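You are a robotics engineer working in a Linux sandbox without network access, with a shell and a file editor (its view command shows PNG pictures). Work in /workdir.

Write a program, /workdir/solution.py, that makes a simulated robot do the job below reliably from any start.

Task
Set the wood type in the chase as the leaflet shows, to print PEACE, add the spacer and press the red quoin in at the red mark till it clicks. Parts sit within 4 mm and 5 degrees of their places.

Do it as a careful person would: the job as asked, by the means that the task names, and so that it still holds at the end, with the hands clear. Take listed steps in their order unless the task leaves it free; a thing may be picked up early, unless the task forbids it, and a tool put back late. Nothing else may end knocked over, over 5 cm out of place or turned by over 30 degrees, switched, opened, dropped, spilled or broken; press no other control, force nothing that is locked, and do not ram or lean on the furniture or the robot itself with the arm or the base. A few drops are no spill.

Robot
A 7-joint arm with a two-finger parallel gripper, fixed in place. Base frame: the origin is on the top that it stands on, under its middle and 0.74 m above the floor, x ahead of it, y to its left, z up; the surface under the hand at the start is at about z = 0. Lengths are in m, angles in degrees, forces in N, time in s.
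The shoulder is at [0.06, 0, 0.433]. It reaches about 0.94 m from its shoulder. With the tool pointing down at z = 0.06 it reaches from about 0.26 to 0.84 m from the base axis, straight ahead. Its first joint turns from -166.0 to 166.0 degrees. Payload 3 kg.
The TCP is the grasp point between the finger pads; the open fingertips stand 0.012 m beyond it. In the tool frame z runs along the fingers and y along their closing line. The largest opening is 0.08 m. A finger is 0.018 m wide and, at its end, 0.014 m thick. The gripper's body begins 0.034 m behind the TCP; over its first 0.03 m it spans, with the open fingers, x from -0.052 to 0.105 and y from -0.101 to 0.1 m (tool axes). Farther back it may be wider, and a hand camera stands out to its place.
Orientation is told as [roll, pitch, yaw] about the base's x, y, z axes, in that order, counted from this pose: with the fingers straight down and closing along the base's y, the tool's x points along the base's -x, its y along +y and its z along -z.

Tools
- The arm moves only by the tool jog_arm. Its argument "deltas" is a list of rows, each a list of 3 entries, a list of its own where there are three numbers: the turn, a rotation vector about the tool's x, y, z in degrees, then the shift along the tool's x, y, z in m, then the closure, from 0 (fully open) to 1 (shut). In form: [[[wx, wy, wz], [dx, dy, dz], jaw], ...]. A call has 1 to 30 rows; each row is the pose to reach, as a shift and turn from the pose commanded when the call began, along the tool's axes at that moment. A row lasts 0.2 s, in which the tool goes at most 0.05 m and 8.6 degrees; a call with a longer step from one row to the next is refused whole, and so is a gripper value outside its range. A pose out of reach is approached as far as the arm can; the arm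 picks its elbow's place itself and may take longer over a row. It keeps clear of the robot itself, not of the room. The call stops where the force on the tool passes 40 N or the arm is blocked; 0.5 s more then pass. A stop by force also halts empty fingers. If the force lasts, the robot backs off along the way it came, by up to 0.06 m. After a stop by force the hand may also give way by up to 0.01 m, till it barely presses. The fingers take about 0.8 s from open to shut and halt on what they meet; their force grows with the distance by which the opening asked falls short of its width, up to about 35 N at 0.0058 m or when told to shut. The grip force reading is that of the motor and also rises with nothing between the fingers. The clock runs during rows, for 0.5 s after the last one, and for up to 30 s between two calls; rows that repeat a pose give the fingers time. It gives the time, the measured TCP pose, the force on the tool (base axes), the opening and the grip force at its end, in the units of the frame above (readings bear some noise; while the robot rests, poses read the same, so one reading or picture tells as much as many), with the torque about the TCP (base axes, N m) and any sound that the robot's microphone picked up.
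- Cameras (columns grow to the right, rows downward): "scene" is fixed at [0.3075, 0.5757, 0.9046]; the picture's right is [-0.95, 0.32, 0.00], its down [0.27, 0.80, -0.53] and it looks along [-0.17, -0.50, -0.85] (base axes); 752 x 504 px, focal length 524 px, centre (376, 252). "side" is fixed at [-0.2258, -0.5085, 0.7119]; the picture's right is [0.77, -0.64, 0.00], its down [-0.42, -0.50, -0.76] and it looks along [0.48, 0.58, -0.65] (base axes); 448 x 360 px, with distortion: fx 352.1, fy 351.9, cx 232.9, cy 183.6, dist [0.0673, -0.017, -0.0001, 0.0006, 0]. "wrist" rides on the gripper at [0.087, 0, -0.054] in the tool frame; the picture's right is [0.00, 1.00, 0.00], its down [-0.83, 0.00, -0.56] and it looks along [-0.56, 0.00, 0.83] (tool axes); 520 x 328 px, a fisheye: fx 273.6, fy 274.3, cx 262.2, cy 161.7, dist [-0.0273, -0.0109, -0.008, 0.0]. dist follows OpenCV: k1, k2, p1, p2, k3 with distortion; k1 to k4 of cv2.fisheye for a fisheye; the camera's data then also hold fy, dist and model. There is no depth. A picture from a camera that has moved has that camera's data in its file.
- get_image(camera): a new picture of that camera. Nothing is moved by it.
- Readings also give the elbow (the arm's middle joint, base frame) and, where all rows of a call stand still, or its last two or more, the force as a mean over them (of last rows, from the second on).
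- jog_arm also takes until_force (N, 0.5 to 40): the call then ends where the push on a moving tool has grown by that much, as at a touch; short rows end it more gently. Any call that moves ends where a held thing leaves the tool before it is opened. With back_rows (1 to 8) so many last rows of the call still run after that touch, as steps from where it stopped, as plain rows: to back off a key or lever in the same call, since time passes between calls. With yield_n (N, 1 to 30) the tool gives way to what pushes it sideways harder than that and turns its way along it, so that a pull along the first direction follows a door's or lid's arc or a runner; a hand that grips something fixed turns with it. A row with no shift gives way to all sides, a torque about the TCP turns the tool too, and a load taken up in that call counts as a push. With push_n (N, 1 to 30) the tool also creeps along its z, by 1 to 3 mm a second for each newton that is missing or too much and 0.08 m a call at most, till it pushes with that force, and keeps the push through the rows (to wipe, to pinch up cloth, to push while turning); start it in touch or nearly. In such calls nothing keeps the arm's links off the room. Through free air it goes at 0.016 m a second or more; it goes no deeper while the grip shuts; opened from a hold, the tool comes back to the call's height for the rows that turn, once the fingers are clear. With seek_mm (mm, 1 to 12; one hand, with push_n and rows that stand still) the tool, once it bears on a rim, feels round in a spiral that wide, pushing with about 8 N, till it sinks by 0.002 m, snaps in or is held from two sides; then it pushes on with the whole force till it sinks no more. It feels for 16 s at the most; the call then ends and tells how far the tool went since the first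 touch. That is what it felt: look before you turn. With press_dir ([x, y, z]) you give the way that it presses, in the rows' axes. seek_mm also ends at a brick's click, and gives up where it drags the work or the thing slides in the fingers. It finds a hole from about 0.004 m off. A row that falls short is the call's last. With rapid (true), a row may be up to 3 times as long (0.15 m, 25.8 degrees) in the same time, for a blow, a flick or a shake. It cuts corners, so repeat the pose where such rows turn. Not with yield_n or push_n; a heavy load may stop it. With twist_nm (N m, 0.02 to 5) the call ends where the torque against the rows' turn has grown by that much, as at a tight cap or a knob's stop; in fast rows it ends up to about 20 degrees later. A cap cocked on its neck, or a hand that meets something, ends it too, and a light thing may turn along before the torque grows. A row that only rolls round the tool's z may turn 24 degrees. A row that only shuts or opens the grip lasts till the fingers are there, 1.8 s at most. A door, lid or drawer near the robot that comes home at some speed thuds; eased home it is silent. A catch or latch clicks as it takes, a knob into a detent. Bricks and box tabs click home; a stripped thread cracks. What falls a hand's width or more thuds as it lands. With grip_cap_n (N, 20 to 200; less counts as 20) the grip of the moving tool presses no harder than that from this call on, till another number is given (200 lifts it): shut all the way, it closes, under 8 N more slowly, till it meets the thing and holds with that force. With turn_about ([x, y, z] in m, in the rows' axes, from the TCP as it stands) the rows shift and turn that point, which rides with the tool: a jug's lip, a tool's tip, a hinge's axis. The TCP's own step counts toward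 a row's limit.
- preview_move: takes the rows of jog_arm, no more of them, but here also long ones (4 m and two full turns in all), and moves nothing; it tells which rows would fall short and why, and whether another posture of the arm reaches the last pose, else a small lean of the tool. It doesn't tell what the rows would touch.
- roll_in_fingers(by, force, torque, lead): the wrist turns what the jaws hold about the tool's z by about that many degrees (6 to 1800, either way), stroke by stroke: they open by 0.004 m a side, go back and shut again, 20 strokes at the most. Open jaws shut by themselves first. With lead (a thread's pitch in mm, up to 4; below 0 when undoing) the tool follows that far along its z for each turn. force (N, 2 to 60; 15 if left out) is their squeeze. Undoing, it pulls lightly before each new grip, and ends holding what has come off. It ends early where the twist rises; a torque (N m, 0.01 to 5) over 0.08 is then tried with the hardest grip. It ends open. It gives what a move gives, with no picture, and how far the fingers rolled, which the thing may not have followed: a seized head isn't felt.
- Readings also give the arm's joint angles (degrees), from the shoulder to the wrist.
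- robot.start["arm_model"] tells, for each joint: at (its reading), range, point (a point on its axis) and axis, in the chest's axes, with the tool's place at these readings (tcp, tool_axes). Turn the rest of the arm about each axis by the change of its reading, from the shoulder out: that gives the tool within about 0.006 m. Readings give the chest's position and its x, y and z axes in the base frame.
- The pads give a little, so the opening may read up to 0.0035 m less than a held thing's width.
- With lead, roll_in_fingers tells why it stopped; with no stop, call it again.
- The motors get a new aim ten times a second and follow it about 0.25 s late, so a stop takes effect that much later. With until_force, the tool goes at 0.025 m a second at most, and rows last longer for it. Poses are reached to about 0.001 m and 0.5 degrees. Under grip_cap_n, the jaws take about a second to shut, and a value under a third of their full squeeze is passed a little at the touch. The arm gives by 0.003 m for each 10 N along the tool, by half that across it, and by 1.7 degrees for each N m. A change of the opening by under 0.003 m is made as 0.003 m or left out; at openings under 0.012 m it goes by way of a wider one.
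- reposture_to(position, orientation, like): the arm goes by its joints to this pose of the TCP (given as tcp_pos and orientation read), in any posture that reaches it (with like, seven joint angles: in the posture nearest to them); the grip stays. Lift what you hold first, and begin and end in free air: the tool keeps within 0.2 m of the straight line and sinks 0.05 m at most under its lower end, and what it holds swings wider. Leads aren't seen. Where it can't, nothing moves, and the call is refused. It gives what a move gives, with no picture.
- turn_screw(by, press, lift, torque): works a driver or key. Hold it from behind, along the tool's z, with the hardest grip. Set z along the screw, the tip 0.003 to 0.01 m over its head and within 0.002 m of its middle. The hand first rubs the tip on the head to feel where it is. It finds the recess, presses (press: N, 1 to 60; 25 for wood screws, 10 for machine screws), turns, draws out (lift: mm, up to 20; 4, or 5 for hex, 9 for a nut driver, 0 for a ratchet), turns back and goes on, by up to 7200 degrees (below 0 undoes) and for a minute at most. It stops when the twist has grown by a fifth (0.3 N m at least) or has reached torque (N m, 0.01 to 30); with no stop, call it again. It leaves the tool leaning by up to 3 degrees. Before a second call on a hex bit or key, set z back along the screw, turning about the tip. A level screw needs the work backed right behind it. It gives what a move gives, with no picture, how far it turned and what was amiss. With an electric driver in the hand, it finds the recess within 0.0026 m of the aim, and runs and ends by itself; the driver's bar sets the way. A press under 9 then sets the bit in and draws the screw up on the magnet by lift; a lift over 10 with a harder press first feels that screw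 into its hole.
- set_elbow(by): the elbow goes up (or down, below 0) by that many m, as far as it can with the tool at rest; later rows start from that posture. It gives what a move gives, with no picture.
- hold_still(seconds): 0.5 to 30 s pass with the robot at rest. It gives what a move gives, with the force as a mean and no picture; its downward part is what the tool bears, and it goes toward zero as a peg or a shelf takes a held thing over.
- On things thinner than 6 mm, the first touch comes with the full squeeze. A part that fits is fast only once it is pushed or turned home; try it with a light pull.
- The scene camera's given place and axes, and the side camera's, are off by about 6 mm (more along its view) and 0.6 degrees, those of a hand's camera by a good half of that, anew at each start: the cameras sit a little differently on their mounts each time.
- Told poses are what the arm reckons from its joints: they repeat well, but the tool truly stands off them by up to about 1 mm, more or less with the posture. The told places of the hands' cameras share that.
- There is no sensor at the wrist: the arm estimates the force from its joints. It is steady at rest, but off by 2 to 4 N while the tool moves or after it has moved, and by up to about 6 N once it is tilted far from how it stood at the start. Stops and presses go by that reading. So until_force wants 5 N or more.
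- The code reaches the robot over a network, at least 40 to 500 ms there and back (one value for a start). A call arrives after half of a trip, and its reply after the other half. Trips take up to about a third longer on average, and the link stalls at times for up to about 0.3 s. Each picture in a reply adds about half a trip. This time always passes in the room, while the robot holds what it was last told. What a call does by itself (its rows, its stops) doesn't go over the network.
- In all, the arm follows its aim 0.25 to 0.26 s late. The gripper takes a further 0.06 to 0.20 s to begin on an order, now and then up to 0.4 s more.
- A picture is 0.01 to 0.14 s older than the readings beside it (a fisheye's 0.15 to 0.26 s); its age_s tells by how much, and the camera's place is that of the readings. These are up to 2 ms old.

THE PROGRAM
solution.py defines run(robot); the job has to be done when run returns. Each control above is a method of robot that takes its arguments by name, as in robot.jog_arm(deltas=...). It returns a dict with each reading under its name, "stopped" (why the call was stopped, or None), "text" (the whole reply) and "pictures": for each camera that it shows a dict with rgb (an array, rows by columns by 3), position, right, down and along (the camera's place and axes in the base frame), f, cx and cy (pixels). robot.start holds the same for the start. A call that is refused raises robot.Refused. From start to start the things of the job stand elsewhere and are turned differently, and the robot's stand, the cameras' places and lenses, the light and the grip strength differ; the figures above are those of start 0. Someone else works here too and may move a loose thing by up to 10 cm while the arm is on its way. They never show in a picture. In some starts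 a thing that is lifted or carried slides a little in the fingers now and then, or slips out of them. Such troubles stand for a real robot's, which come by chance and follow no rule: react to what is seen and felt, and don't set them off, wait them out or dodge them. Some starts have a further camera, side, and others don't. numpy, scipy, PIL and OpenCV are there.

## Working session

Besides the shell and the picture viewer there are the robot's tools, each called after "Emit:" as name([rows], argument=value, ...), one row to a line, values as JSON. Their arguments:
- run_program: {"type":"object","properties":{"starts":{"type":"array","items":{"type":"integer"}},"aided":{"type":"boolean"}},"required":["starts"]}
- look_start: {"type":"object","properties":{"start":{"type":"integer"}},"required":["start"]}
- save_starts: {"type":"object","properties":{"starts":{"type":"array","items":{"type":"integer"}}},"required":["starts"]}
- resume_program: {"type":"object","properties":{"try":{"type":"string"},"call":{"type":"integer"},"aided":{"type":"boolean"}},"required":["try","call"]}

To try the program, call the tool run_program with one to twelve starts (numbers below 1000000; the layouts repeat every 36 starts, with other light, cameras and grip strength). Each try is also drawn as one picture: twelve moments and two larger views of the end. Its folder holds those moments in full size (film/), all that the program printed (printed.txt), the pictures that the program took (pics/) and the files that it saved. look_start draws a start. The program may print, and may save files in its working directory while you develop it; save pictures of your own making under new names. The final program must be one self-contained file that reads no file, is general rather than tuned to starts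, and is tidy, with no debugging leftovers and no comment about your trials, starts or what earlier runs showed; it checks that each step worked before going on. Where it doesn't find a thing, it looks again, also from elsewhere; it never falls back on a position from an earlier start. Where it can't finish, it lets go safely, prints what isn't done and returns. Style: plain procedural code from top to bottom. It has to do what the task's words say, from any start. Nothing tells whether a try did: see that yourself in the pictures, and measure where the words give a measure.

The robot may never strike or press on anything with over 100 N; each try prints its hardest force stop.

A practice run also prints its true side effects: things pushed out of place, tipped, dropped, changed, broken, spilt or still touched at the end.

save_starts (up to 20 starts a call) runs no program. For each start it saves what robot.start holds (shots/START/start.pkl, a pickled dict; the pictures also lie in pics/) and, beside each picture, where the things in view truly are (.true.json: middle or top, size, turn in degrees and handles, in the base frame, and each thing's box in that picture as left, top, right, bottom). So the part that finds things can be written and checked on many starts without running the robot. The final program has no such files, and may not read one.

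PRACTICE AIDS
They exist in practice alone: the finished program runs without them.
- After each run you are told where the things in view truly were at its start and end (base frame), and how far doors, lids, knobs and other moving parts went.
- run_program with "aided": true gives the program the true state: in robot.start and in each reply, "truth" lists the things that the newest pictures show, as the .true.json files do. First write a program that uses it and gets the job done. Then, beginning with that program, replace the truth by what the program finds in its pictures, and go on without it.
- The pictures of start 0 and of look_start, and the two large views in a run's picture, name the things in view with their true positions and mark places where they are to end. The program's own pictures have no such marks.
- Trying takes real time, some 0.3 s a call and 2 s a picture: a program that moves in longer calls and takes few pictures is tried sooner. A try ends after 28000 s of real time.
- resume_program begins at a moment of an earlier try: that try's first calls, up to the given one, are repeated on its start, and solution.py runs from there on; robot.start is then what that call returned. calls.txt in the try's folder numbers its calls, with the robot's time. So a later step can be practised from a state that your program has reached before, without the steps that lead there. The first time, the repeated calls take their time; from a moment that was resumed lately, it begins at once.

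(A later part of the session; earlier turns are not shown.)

```bash
cd /workdir && ls && cat build.py && wc -l src/*.py && cat src/a_model.py && cat src/b_arm.py
```

```text
base.py
build.py
cache
cal1.py
dev.py
dump.py
dump2.py
exp.py
fake.py
geo.py
geom11.pkl
glyph.py
hook_data.py
hook_rec.py
kin.py
lay.py
mont.py
o13
pics
runs
shots
sol.py
solution.py
src
start0
t0.py
t1.py
t2.py
v
x11.npy
import glob,sys
s=''.join(open(f).read() for f in sorted(glob.glob('/workdir/src/*.py')))
open('/workdir/sol.py','w').write(s.rstrip()+'\n')
extra=''.join(open(f).read() for f in sys.argv[1:])
open('/workdir/solution.py','w').write(s.rstrip()+'\n'+('\n\n'+extra if extra else ''))
  175 src/a_model.py
  206 src/b_arm.py
  211 src/c_camera.py
  212 src/d_parts.py
  128 src/e_look.py
  932 total
"""Set PEACE in wood type in the chase, add the spacer and lock the line with the quoin.

Lengths are in metres and angles in degrees. A pose is a 4x4 matrix in the base frame, and most
geometric functions take stacks of poses. A solid is a rounded box: (pose, half sizes, radius).
"""
from types import SimpleNamespace

import cv2
import numpy as np
from scipy.sparse import csr_matrix
from scipy.spatial.transform import Rotation

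MM = 0.001
X, Y, Z = np.eye(3)

# ---------------------------------------------------------------- the things of the job
# A part's frame lies in its middle, with z toward the printing face and y toward the letter's top.
LINE = ["fir", "P", "E", "A", "C", "E", "star", "spacer", "quoin"]  # as on the leaflet, toward the red mark
SPARES = ["N", "R"]
WIDTH = dict(fir=32, P=28, E=26, A=34, C=30, star=36, N=38, R=32, spacer=19, quoin=16)
SIZE = {kind: np.array([width, 42, dict(spacer=19, quoin=21).get(kind, 23)]) * MM for kind, width in WIDTH.items()}
COLOURED = [kind for kind in WIDTH if kind != "spacer"]
RELIEF = 2 * MM
FIR_HALF = [(0, 18.5), (6.6, 6.9), (3.8, 6.9), (10.2, -3.4), (6.1, -3.4), (13.6, -14.4), (2.8, -14.4), (2.8, -18.3)]
C_HALF = [(1.9, 0), (1.5, 6.6), (0.6, 9.3), (-1.1, 10.2), (-2.8, 9.8), (-3.9, 7.8), (-3.9, 3.6), (-13.2, 3.6),
          (-13.2, 14.7), (-8.4, 17.3), (-1.9, 18.3), (4.1, 17.1), (9.1, 13.1), (12.1, 7.2), (13.2, 0)]
GLYPHS = {  # outline and holes of the raised face in mm, mirrored as type is
    "fir": [FIR_HALF + [(-x, y) for x, y in FIR_HALF[:0:-1]]],
    "star": [[((16.6, 7.6)[i % 2] * np.sin(i * np.pi / 5), (16.6, 7.6)[i % 2] * np.cos(i * np.pi / 5) - 1)
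              for i in range(10)]],
    "C": [C_HALF + [(x, -y) for x, y in C_HALF[-2:0:-1]]],
    "P": [[(12.2, 18.2), (12.2, 10.6), (10.2, 10.6), (10.2, -10.6), (12.2, -10.6), (12.2, -18.2), (-2.7, -18.2),
           (-2.7, -10.6), (0.6, -10.6), (0.6, -3.7), (-4.3, -3.5), (-8.7, -1.6), (-11.2, 1.9), (-12.2, 7.3),
           (-11.2, 12.8), (-8.7, 16.3), (-4.3, 18.1)],
          [(0.6, 10.6), (0.6, 3.1), (-1.8, 3.8), (-2.7, 6.9), (-1.8, 10)]],
    "E": [[(11.2, 18.2), (11.2, 10.6), (9.3, 10.6), (9.3, -10.6), (11.2, -10.6), (11.2, -18.2), (-11.2, -18.2),
           (-11.2, -3.2), (-3.8, -3.2), (-3.8, -10.4), (0, -10.4), (0, -2.6), (-2.4, -2.6), (-2.4, 3), (0, 3),
           (0, 10.4), (-3.8, 10.4), (-3.8, 4), (-11.2, 4), (-11.2, 18.2)]],
    "A": [[(-7.2, 18.2), (6.9, 18.2), (13.4, -10.6), (15.2, -10.6), (15.2, -18.2), (1.9, -18.2), (1.9, -10.6),
           (3.9, -10.6), (3.5, -6.9), (-1.9, -6.9), (-2.3, -10.6), (0.1, -10.6), (0.1, -18.2), (-15.2, -18.2),
           (-15.2, -10.6), (-13.5, -10.6)],
          [(0.8, 7), (2.4, -2), (-0.9, -2)]],
    "N": [[(-17.2, 18.2), (-4.9, 18.2), (-4.9, 10.6), (-6.8, 10.6), (-6.8, 0.3), (3.4, 18.2), (17.2, 18.2),
           (17.2, 10.6), (15.2, 10.6), (15.2, -10.6), (17.2, -10.6), (17.2, -18.2), (4.6, -18.2), (4.6, -10.6),
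           (6.4, -10.6), (6.4, 1.9), (-4.8, -18.2), (-15.3, -18.2), (-15.3, 10.6), (-17.2, 10.6)]],
    "R": [[(14.2, 18.2), (14.2, 10.6), (12.2, 10.6), (12.2, -10.6), (14.2, -10.6), (14.2, -18.2), (-1, -18.2),
           (-1, -10.6), (1.6, -10.6), (1.6, -3.2), (-1.4, -4.1), (-2.8, -6.7), (-2.8, -18.2), (-14.2, -18.2),
           (-14.2, -10.6), (-12.7, -10.6), (-12, -4.8), (-9.2, -1.2), (-11.9, 2), (-12.8, 7.7), (-11.7, 13.3),
           (-8.6, 16.7), (-3.6, 18.1)],
          [(1.6, 10.6), (1.6, 2.9), (-1.4, 3.6), (-2.5, 6.8), (-1.4, 10)]],
}

# The board's and the chase's frames lie on the table under their middles; the red mark is toward -x.
BOARD_HALF, BOARD_TOP = np.array([0.36, 0.13]), 0.009
CHASE_ON_BOARD = np.array([0, -0.045, 0])
PLATE_HALF, FLOOR = np.array([0.147, 0.046]), 0.013
RAILS_HALF, RAIL_TOP = np.array([0.13875, 0.0353]), 0.023
CHANNEL_HALF = np.array([0.12485, 0.02165])
LEAFLET_HALF, LEAFLET_LEAN = np.array([0.21, 0.149]), 27

# ---------------------------------------------------------------- the robot
SHOULDER = np.array([0.06, 0, 0.433])
LINKS = [(0, 0, 0), (0, 0, -90), (0, 0.316, 90), (0.0825, 0, 90), (-0.0825, 0.384, -90), (0, 0, 90), (0.088, 0, 90)]
JOINT_SIGN, JOINT_ZERO = np.array([1, 1, 1, -1, 1, -1, 1]), np.array([0, 0, 0, 0, 0, 180, 45])
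JOINT_RANGE = np.array([[-164, -99, -164, 6, -164, -33, -209], [164, 99, 164, 174, 164, 179, 119]])
TOOL_LENGTH, TOOL_TURN = 0.207, 135
OPEN = 0.08
FINGERTIP = 0.012
ARM_SOLIDS = [  # link (7 is the tool), middle, half sizes and radius in mm; the radii hold a margin
    (3, (0, 0, 0), (0, 0, 55), 75), (4, (0, 0, -260), (0, 0, 50), 70), (4, (0, 80, -130), (0, 0, 70), 40),
    (4, (0, 30, 0), (0, 45, 0), 58), (5, (88, 15, 0), (0, 25, 0), 54), (7, (0, 0, -160), (0, 0, 20), 52),
    (7, (0, 0, -80), (16, 96, 40), 10), (7, (0, 0, -122), (27, 60, 27), 10), (7, (92, 0, -64), (12, 11, 13), 8),
    (7, (55, 0, -82), (33, 10, 10), 8), (7, (-41, 0, -65), (8, 17, 22), 7)]
FINGER_SOLIDS = [(14, -4, 12), (20, -14, -4), (26, -34, -14)]  # thickness, and from where to where along z, in mm
STAND_SOLIDS = [  # pedestal plate, its column, pole, foot, trunk and shoulder
    ((-18, 42, 87), (173, 173, 13), 0), ((-18, 42, 35), (60, 60, 35), 60), ((-163, 170, 600), (0, 0, 500), 45),
    ((20, 0, 110), (40, 22, 10), 72), ((60, 0, 300), (0, 0, 130), 62), ((60, 0, 433), (0, 0, 0), 125)]


class Unfinished(Exception):
    """The job cannot go on."""


# ---------------------------------------------------------------- geometry
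def pose_of(rotation=np.eye(3), position=np.zeros(3)):
    pose = np.zeros(np.broadcast_shapes(np.shape(rotation)[:-2], np.shape(position)[:-1]) + (4, 4))
    pose[..., :3, :3], pose[..., :3, 3], pose[..., 3, 3] = rotation, position, 1
    return pose


def shift(x=0.0, y=0.0, z=0.0):
    return pose_of(position=np.stack(np.broadcast_arrays(x, y, z), -1))


def turn(axis, angle):
    cross = np.cross(np.eye(3), np.asarray(axis, float)[..., None, :])
    angle = np.radians(angle)[..., None, None]
    return pose_of(np.eye(3) + np.sin(angle) * cross + (1 - np.cos(angle)) * cross @ cross)


def flat(x, y, yaw):
    return shift(x, y) @ turn(Z, yaw)


def nudge(step):
    """The pose for a shift (m) and a rotation vector (radians), given as six numbers."""
    return pose_of(Rotation.from_rotvec(step[3:]).as_matrix(), step[:3])


def invert(pose):
    back = np.swapaxes(pose[..., :3, :3], -1, -2)
    return pose_of(back, -(back @ pose[..., :3, 3:])[..., 0])


def spot(pose):
    return pose[..., :3, 3]


def carry_points(pose, points):
    return points @ np.swapaxes(pose[..., :3, :3], -1, -2) + pose[..., None, :3, 3]


def yaw_of(pose):
    return np.degrees(np.arctan2(pose[..., 1, 0], pose[..., 0, 0]))


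def angle_between(a, b):
    trace = (a[..., :3, :3] * b[..., :3, :3]).sum((-1, -2))
    return np.degrees(np.arccos(np.clip((trace - 1) / 2, -1, 1)))


def length(vectors):
    return np.sqrt((vectors * vectors).sum(-1))


def unit(vectors):
    return vectors / (length(vectors)[..., None] + 1e-12)


def grid(*axes):
    """All combinations of the given values, as one flat array for each axis."""
    return [values.ravel() for values in np.meshgrid(*axes, indexing="ij")]


def corners_of(half):
    return np.stack(grid([-1, 1], [-1, 1], [-1, 1]), -1) * half


def gaps(poses, halves, radii, solids):
    """For each row of moving solids (poses: rows x solids x 4 x 4), a lower bound of the gap to the fixed ones."""
    fixed, fixed_half, fixed_radius = (np.array(column) for column in zip(*solids))
    halves = np.broadcast_to(halves, poses.shape[:2] + (3,))
    local = carry_points(invert(fixed), spot(poses).reshape(-1, 3)).reshape((len(fixed),) + poses.shape[:2] + (3,))
    rounding = fixed_radius[:, None, None] + radii
    gap = length(np.maximum(np.abs(local) - fixed_half[:, None, None], 0)) - length(halves) - rounding
    f, row, m = np.nonzero(gap < 0.03)
    own = np.swapaxes(poses[row, m, :3, :3], 1, 2) @ fixed[f, :3, :3]
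    crossed = np.cross(np.eye(3)[:, None], own[:, None]).reshape(-1, 9, 3)
    axes = unit(np.concatenate([np.broadcast_to(np.eye(3), own.shape), own, crossed + 1e-9], 1))
    apart = (np.abs(axes @ local[f, row, m][..., None]) - np.abs(axes) @ fixed_half[f][..., None]
             - np.abs(axes @ np.swapaxes(own, 1, 2)) @ halves[row, m][..., None])[..., 0]
    gap[f, row, m] = np.maximum(gap[f, row, m], apart.max(1, initial=-1) - rounding[f, 0, m])
    return gap.min((0, 2))


def hidden(eyes, points, solids):
    """Whether one of the solids stands between each eye and each point."""
    blocked = np.zeros((len(eyes), len(points)), bool)
    for pose, half, radius in solids:
        start, end = carry_points(invert(pose), eyes)[:, None], carry_points(invert(pose), points)
        faces = (np.array([-1, 1])[:, None, None, None] * (half + radius) - start) / (end - start + 1e-12)
        blocked |= np.maximum(faces.min(0).max(-1), 0) < np.minimum(faces.max(0).min(-1), 1)
    return blocked


# ---------------------------------------------------------------- kinematics and clearance
def link_poses(joints):
    """The poses of the seven links and of the tool."""
    angles, pose, poses = joints * JOINT_SIGN + JOINT_ZERO, pose_of(position=SHOULDER), []
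    for i, (offset, rise, twist) in enumerate(LINKS):
        pose = pose @ (shift(offset) @ turn(X, twist) @ shift(z=rise)) @ turn(Z, angles[..., i])
        poses.append(pose)
    return np.stack(poses + [pose @ shift(z=TOOL_LENGTH) @ turn(Z, TOOL_TURN)], -3)


def joints_for(tool, swivel):
    """Joint angles for a tool pose, NaN out of reach. Swivel turns the wrist out of the arm's plane."""
    flange = tool @ turn(Z, -TOOL_TURN) @ shift(z=-TOOL_LENGTH)
    inward = spot(invert(flange) @ pose_of(position=SHOULDER))
    q7 = swivel - np.degrees(np.arctan2(-inward[..., 1], -inward[..., 0]))
    wrist = flange @ turn(Z, -q7) @ turn(X, -90) @ shift(-LINKS[6][0])
    inward = spot(invert(wrist) @ pose_of(position=SHOULDER))
    upper, fore, knee = LINKS[2][1], LINKS[4][1], LINKS[3][0]
    a, b = np.hypot(upper, knee), np.hypot(fore, knee)
    with np.errstate(invalid="ignore"):
        q4 = np.arccos((a * a + b * b - length(inward) ** 2) / (2 * a * b))
        q4 -= np.pi + np.arctan2(knee, upper) + np.arctan2(knee, fore)
        across = knee - knee * np.cos(q4) - upper * np.sin(q4)
        along = knee * np.sin(q4) - upper * np.cos(q4) - fore
        q5 = np.arcsin(inward[..., 2] / across)
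    q6 = np.arctan2(along, across * np.cos(q5)) - np.arctan2(inward[..., 1], inward[..., 0])
    q4, q5, q6 = np.degrees([q4, q5, q6])
    arm = wrist @ turn(Z, -q6) @ turn(X, -90) @ turn(Z, -q5) @ turn(X, 90) @ turn(Z, -q4) @ turn(X, -90)
    back = np.where(arm[..., 2, 0] > 0, -1, 1)
    q1 = np.degrees(np.arctan2(back * arm[..., 1, 2], back * arm[..., 0, 2]))
    q2 = np.degrees(np.arccos(np.clip(arm[..., 2, 2], -1, 1))) * back
    q3 = np.degrees(np.arctan2(back * arm[..., 2, 1], -back * arm[..., 2, 0]))
    return (np.stack([q1, q2, q3, q4, q5, q6 % 360, (q7 + 180) % 360 - 180], -1) - JOINT_ZERO) * JOINT_SIGN


def postures(ways):
    """For each way (a row of tool poses), the easiest joint angles along it and their strain, inf if none."""
    swivels = np.array([0, -8, 8, -18, 18, -30, 30, -45, 45])
    joints = joints_for(ways[:, None], swivels[:, None])
    room = np.minimum(joints - JOINT_RANGE[0], JOINT_RANGE[1] - joints).min((-1, -2))
    room = np.minimum(room, joints[..., 3].min(-1) - 30)
    leap = np.abs(np.diff(joints, axis=2)).max((-1, -2), initial=0)
    strain = (np.abs(joints[..., 2]).max(-1) / 70) ** 2 + np.abs(swivels) / 60 + np.exp(-np.abs(room) / 5)
    strain = np.where((room > 1.5) & (leap < 35), strain, np.inf)
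    best = strain.argmin(1)
    return joints[np.arange(len(ways)), best], strain.min(1)


def solid(frame, middle, half, radius=0.0):
    return frame @ shift(*middle), np.array(half, float), radius


def room_solids(job):
    """What stands tall: the robot's stand, the fixed cameras and, once they are found, the leaflet and walls."""
    solids = [solid(np.eye(4), np.array(middle) * MM, np.array(half) * MM, radius * MM)
              for middle, half, radius in STAND_SOLIDS]
    solids += [solid(np.eye(4), eye, (0, 0, 0), 0.06) for eye in job.fixed_eyes]
    if job.board is not None:
        solids += [solid(job.board, (0, 0.9, 1), (2, 0.5, 1)), solid(job.board, (-1.08, 0, 1), (0.5, 2, 1))]
        solids += [solid(job.leaflet, (0, 0, -0.04), (*LEAFLET_HALF, 0.04), job.leaflet_doubt)]
    return solids


def all_solids(job, but=None):
    """The room, table, board and chase, and every part that has been found except one."""
    solids = room_solids(job) + [solid(np.eye(4), (0, 0, -0.5), (3, 3, 0.5))]
    if job.board is not None:
        solids += [solid(job.board, (0, 0, 0), (*BOARD_HALF, BOARD_TOP)),
                   solid(job.chase, (0, 0, 0), (*(PLATE_HALF + 0.008), FLOOR + MM)),
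                   solid(job.chase, (0, 0, 0), (*RAILS_HALF, RAIL_TOP - MM))]
    return solids + [(part.pose, SIZE[part.kind] / 2, 0.0) for part in job.parts if part is not but]


def clearance(joints, opening, solids, load=None):
    """The gap between the solids and the arm, with its fingers at an opening and a load (pose in tool, half sizes)."""
    own = [(link, np.array(middle) * MM, np.array(half) * MM, radius * MM) for link, middle, half, radius in ARM_SOLIDS]
    own += [(7, np.array([0, side * (opening / MM + thick), low + high]) * MM / 2,
             np.array([18, thick, high - low]) * MM / 2, 0) for thick, low, high in FINGER_SOLIDS for side in (-1, 1)]
    links, middles, halves, radii = (np.array(column) for column in zip(*own))
    frames = link_poses(joints.reshape(-1, 7))
    gap = gaps(frames[:, links] @ pose_of(position=middles), halves, radii, solids)
    if load is not None:
        gap = np.minimum(gap, gaps(frames[:, 7:] @ load[0], load[1], np.zeros(1), solids))
    return gap.reshape(joints.shape[:-1])


def check_ways(ways, opening, solids):
    """Joint angles, strain (inf where the arm cannot go) and least gap for each way."""
    joints, strain = postures(ways)
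    gap = np.full(len(ways), -1.0)
    able = np.isfinite(strain)
    if able.any():
        gap[able] = clearance(joints[able], opening, solids).min(1)
    return joints, np.where(gap > 0, strain, np.inf), gap


# ---------------------------------------------------------------- moving
DOWN = turn(Y, 180)


def tool_pose(job):
    """The measured pose of the tool."""
    rotation = Rotation.from_euler("xyz", job.reply["orientation"], degrees=True).as_matrix()
    return pose_of(rotation, job.reply["tcp_pos"]) @ DOWN


def joint_angles(job):
    return np.array(job.reply["joint angles"], float)


def take_reply(job, reply):
    job.reply = reply
    job.clicked = job.clicked or "snap" in str(reply.get("heard"))
    return reply.get("stopped")


def jog(job, goal, step=0.02, **options):
    """Move the tool straight to a pose. Returns why it stopped early, or None."""
    move = invert(tool_pose(job)) @ goal
    swing = Rotation.from_matrix(move[:3, :3]).as_rotvec(degrees=True)
    count = int(np.clip(np.ceil(max(length(spot(move)) / step, length(swing) / 5)), 1, 29))
    shares = [(i + 1) / count for i in range(count)] + [1]
    rows = [[(swing * share).tolist(), (spot(move) * share).tolist(), 1 - job.opening / OPEN] for share in shares]
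    return take_reply(job, job.robot.jog_arm(deltas=rows, **options))


def settle_at(job, goal, tolerance=0.4 * MM):
    """Move through free air to a pose, and correct what the servos leave over."""
    for _ in range(3):
        if jog(job, goal):
            return False
        if length(spot(tool_pose(job)) - spot(goal)) < tolerance and angle_between(tool_pose(job), goal) < 0.4:
            break
    return length(spot(tool_pose(job)) - spot(goal)) < 2 * MM and angle_between(tool_pose(job), goal) < 1.5


def set_jaws(job, opening):
    job.opening = float(np.clip(opening, 0, OPEN))
    take_reply(job, job.robot.jog_arm(deltas=[[[0, 0, 0], [0, 0, 0], 1 - job.opening / OPEN]] * 3))
    return job.reply["gripper_width"]


def joint_line(start, end):
    return np.linspace(start, end, 2 + int(np.abs(end - start).max() / 3))


def find_route(job, goal, load):
    """Joint-space corners of a clear way to the goal: a shortest path through a roadmap that is checked lazily."""
    solids, start, opening = all_solids(job), joint_angles(job), job.reply["gripper_width"]
    ends = link_poses(np.array([start, goal]))[:, 7]
    raised = (shift(z=np.array([0.04, 0.08, 0.16]))[:, None] @ ends).reshape(-1, 4, 4)
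    between = link_poses(np.linspace(start, goal, 5)[1:-1])[:, 7]
    between = (shift(z=np.array([0.03, 0.07, 0.14]))[:, None] @ between).reshape(-1, 4, 4)
    bearing, reach, height, yaw = grid(np.arange(-100, 101, 25), [0.36, 0.48], [0.16, 0.3], [-120, -40, 40, 120])
    around = pose_of(position=SHOULDER * X) @ turn(Z, bearing) @ shift(reach, 0, height) @ turn(Z, yaw) @ DOWN
    joints, strain = postures(np.concatenate([raised, between, around])[:, None])
    nodes = np.concatenate([[start, goal], joints[np.isfinite(strain), 0]])
    room = clearance(nodes, opening, solids, load)
    keep = (room > 0.015) | (np.arange(len(nodes)) < 2)
    nodes, room = nodes[keep], room[keep]
    cost = length((nodes[:, None] - nodes) * [1, 1.5, 1, 1, 0.5, 0.5, 0.25]) + 15
    checked = set()
    for _ in range(150):
        best, came = cost[0].copy(), np.zeros(len(nodes), int)
        for _ in range(5):
            through = best[:, None] + cost
            came = np.where(through.min(0) < best, through.argmin(0), came)
            best = np.minimum(best, through.min(0))
        if not np.isfinite(best[1]):
            break
        route = [1]
        while route[0]:
            route.insert(0, came[route[0]])
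        for a, b in set(zip(route, route[1:])) - checked:
            line = joint_line(nodes[a], nodes[b])
            from_ends = np.minimum(np.arange(len(line)), np.arange(len(line))[::-1])
            wanted = np.minimum(min(room[a], room[b]) - MM + from_ends * 1.5 * MM, 0.015)
            if (clearance(line, opening, solids, load) < wanted).any():
                cost[a, b] = np.inf
                break
            checked.add((a, b))
        else:
            return nodes[route]
    return None


def travel(job, goal, load=None):
    """Go to a posture by a clear way, in short legs. Returns whether the arm got there."""
    route = find_route(job, goal, load)
    if route is None:
        return False
    for start, end in zip(route, route[1:]):
        legs = int(np.ceil((np.abs(end - start) / [35, 30, 35, 35, 50, 50, 100]).max()))
        for joints in np.linspace(start, end, legs + 1)[1:]:
            tool = link_poses(joints)[7]
            angles = Rotation.from_matrix((tool @ DOWN)[:3, :3]).as_euler("xyz", degrees=True)
            try:
                reply = job.robot.reposture_to(position=spot(tool).tolist(), orientation=angles.tolist(),
                                               like=joints.tolist())
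            except job.robot.Refused:
                return False
            if take_reply(job, reply):
                return False
    return True
```

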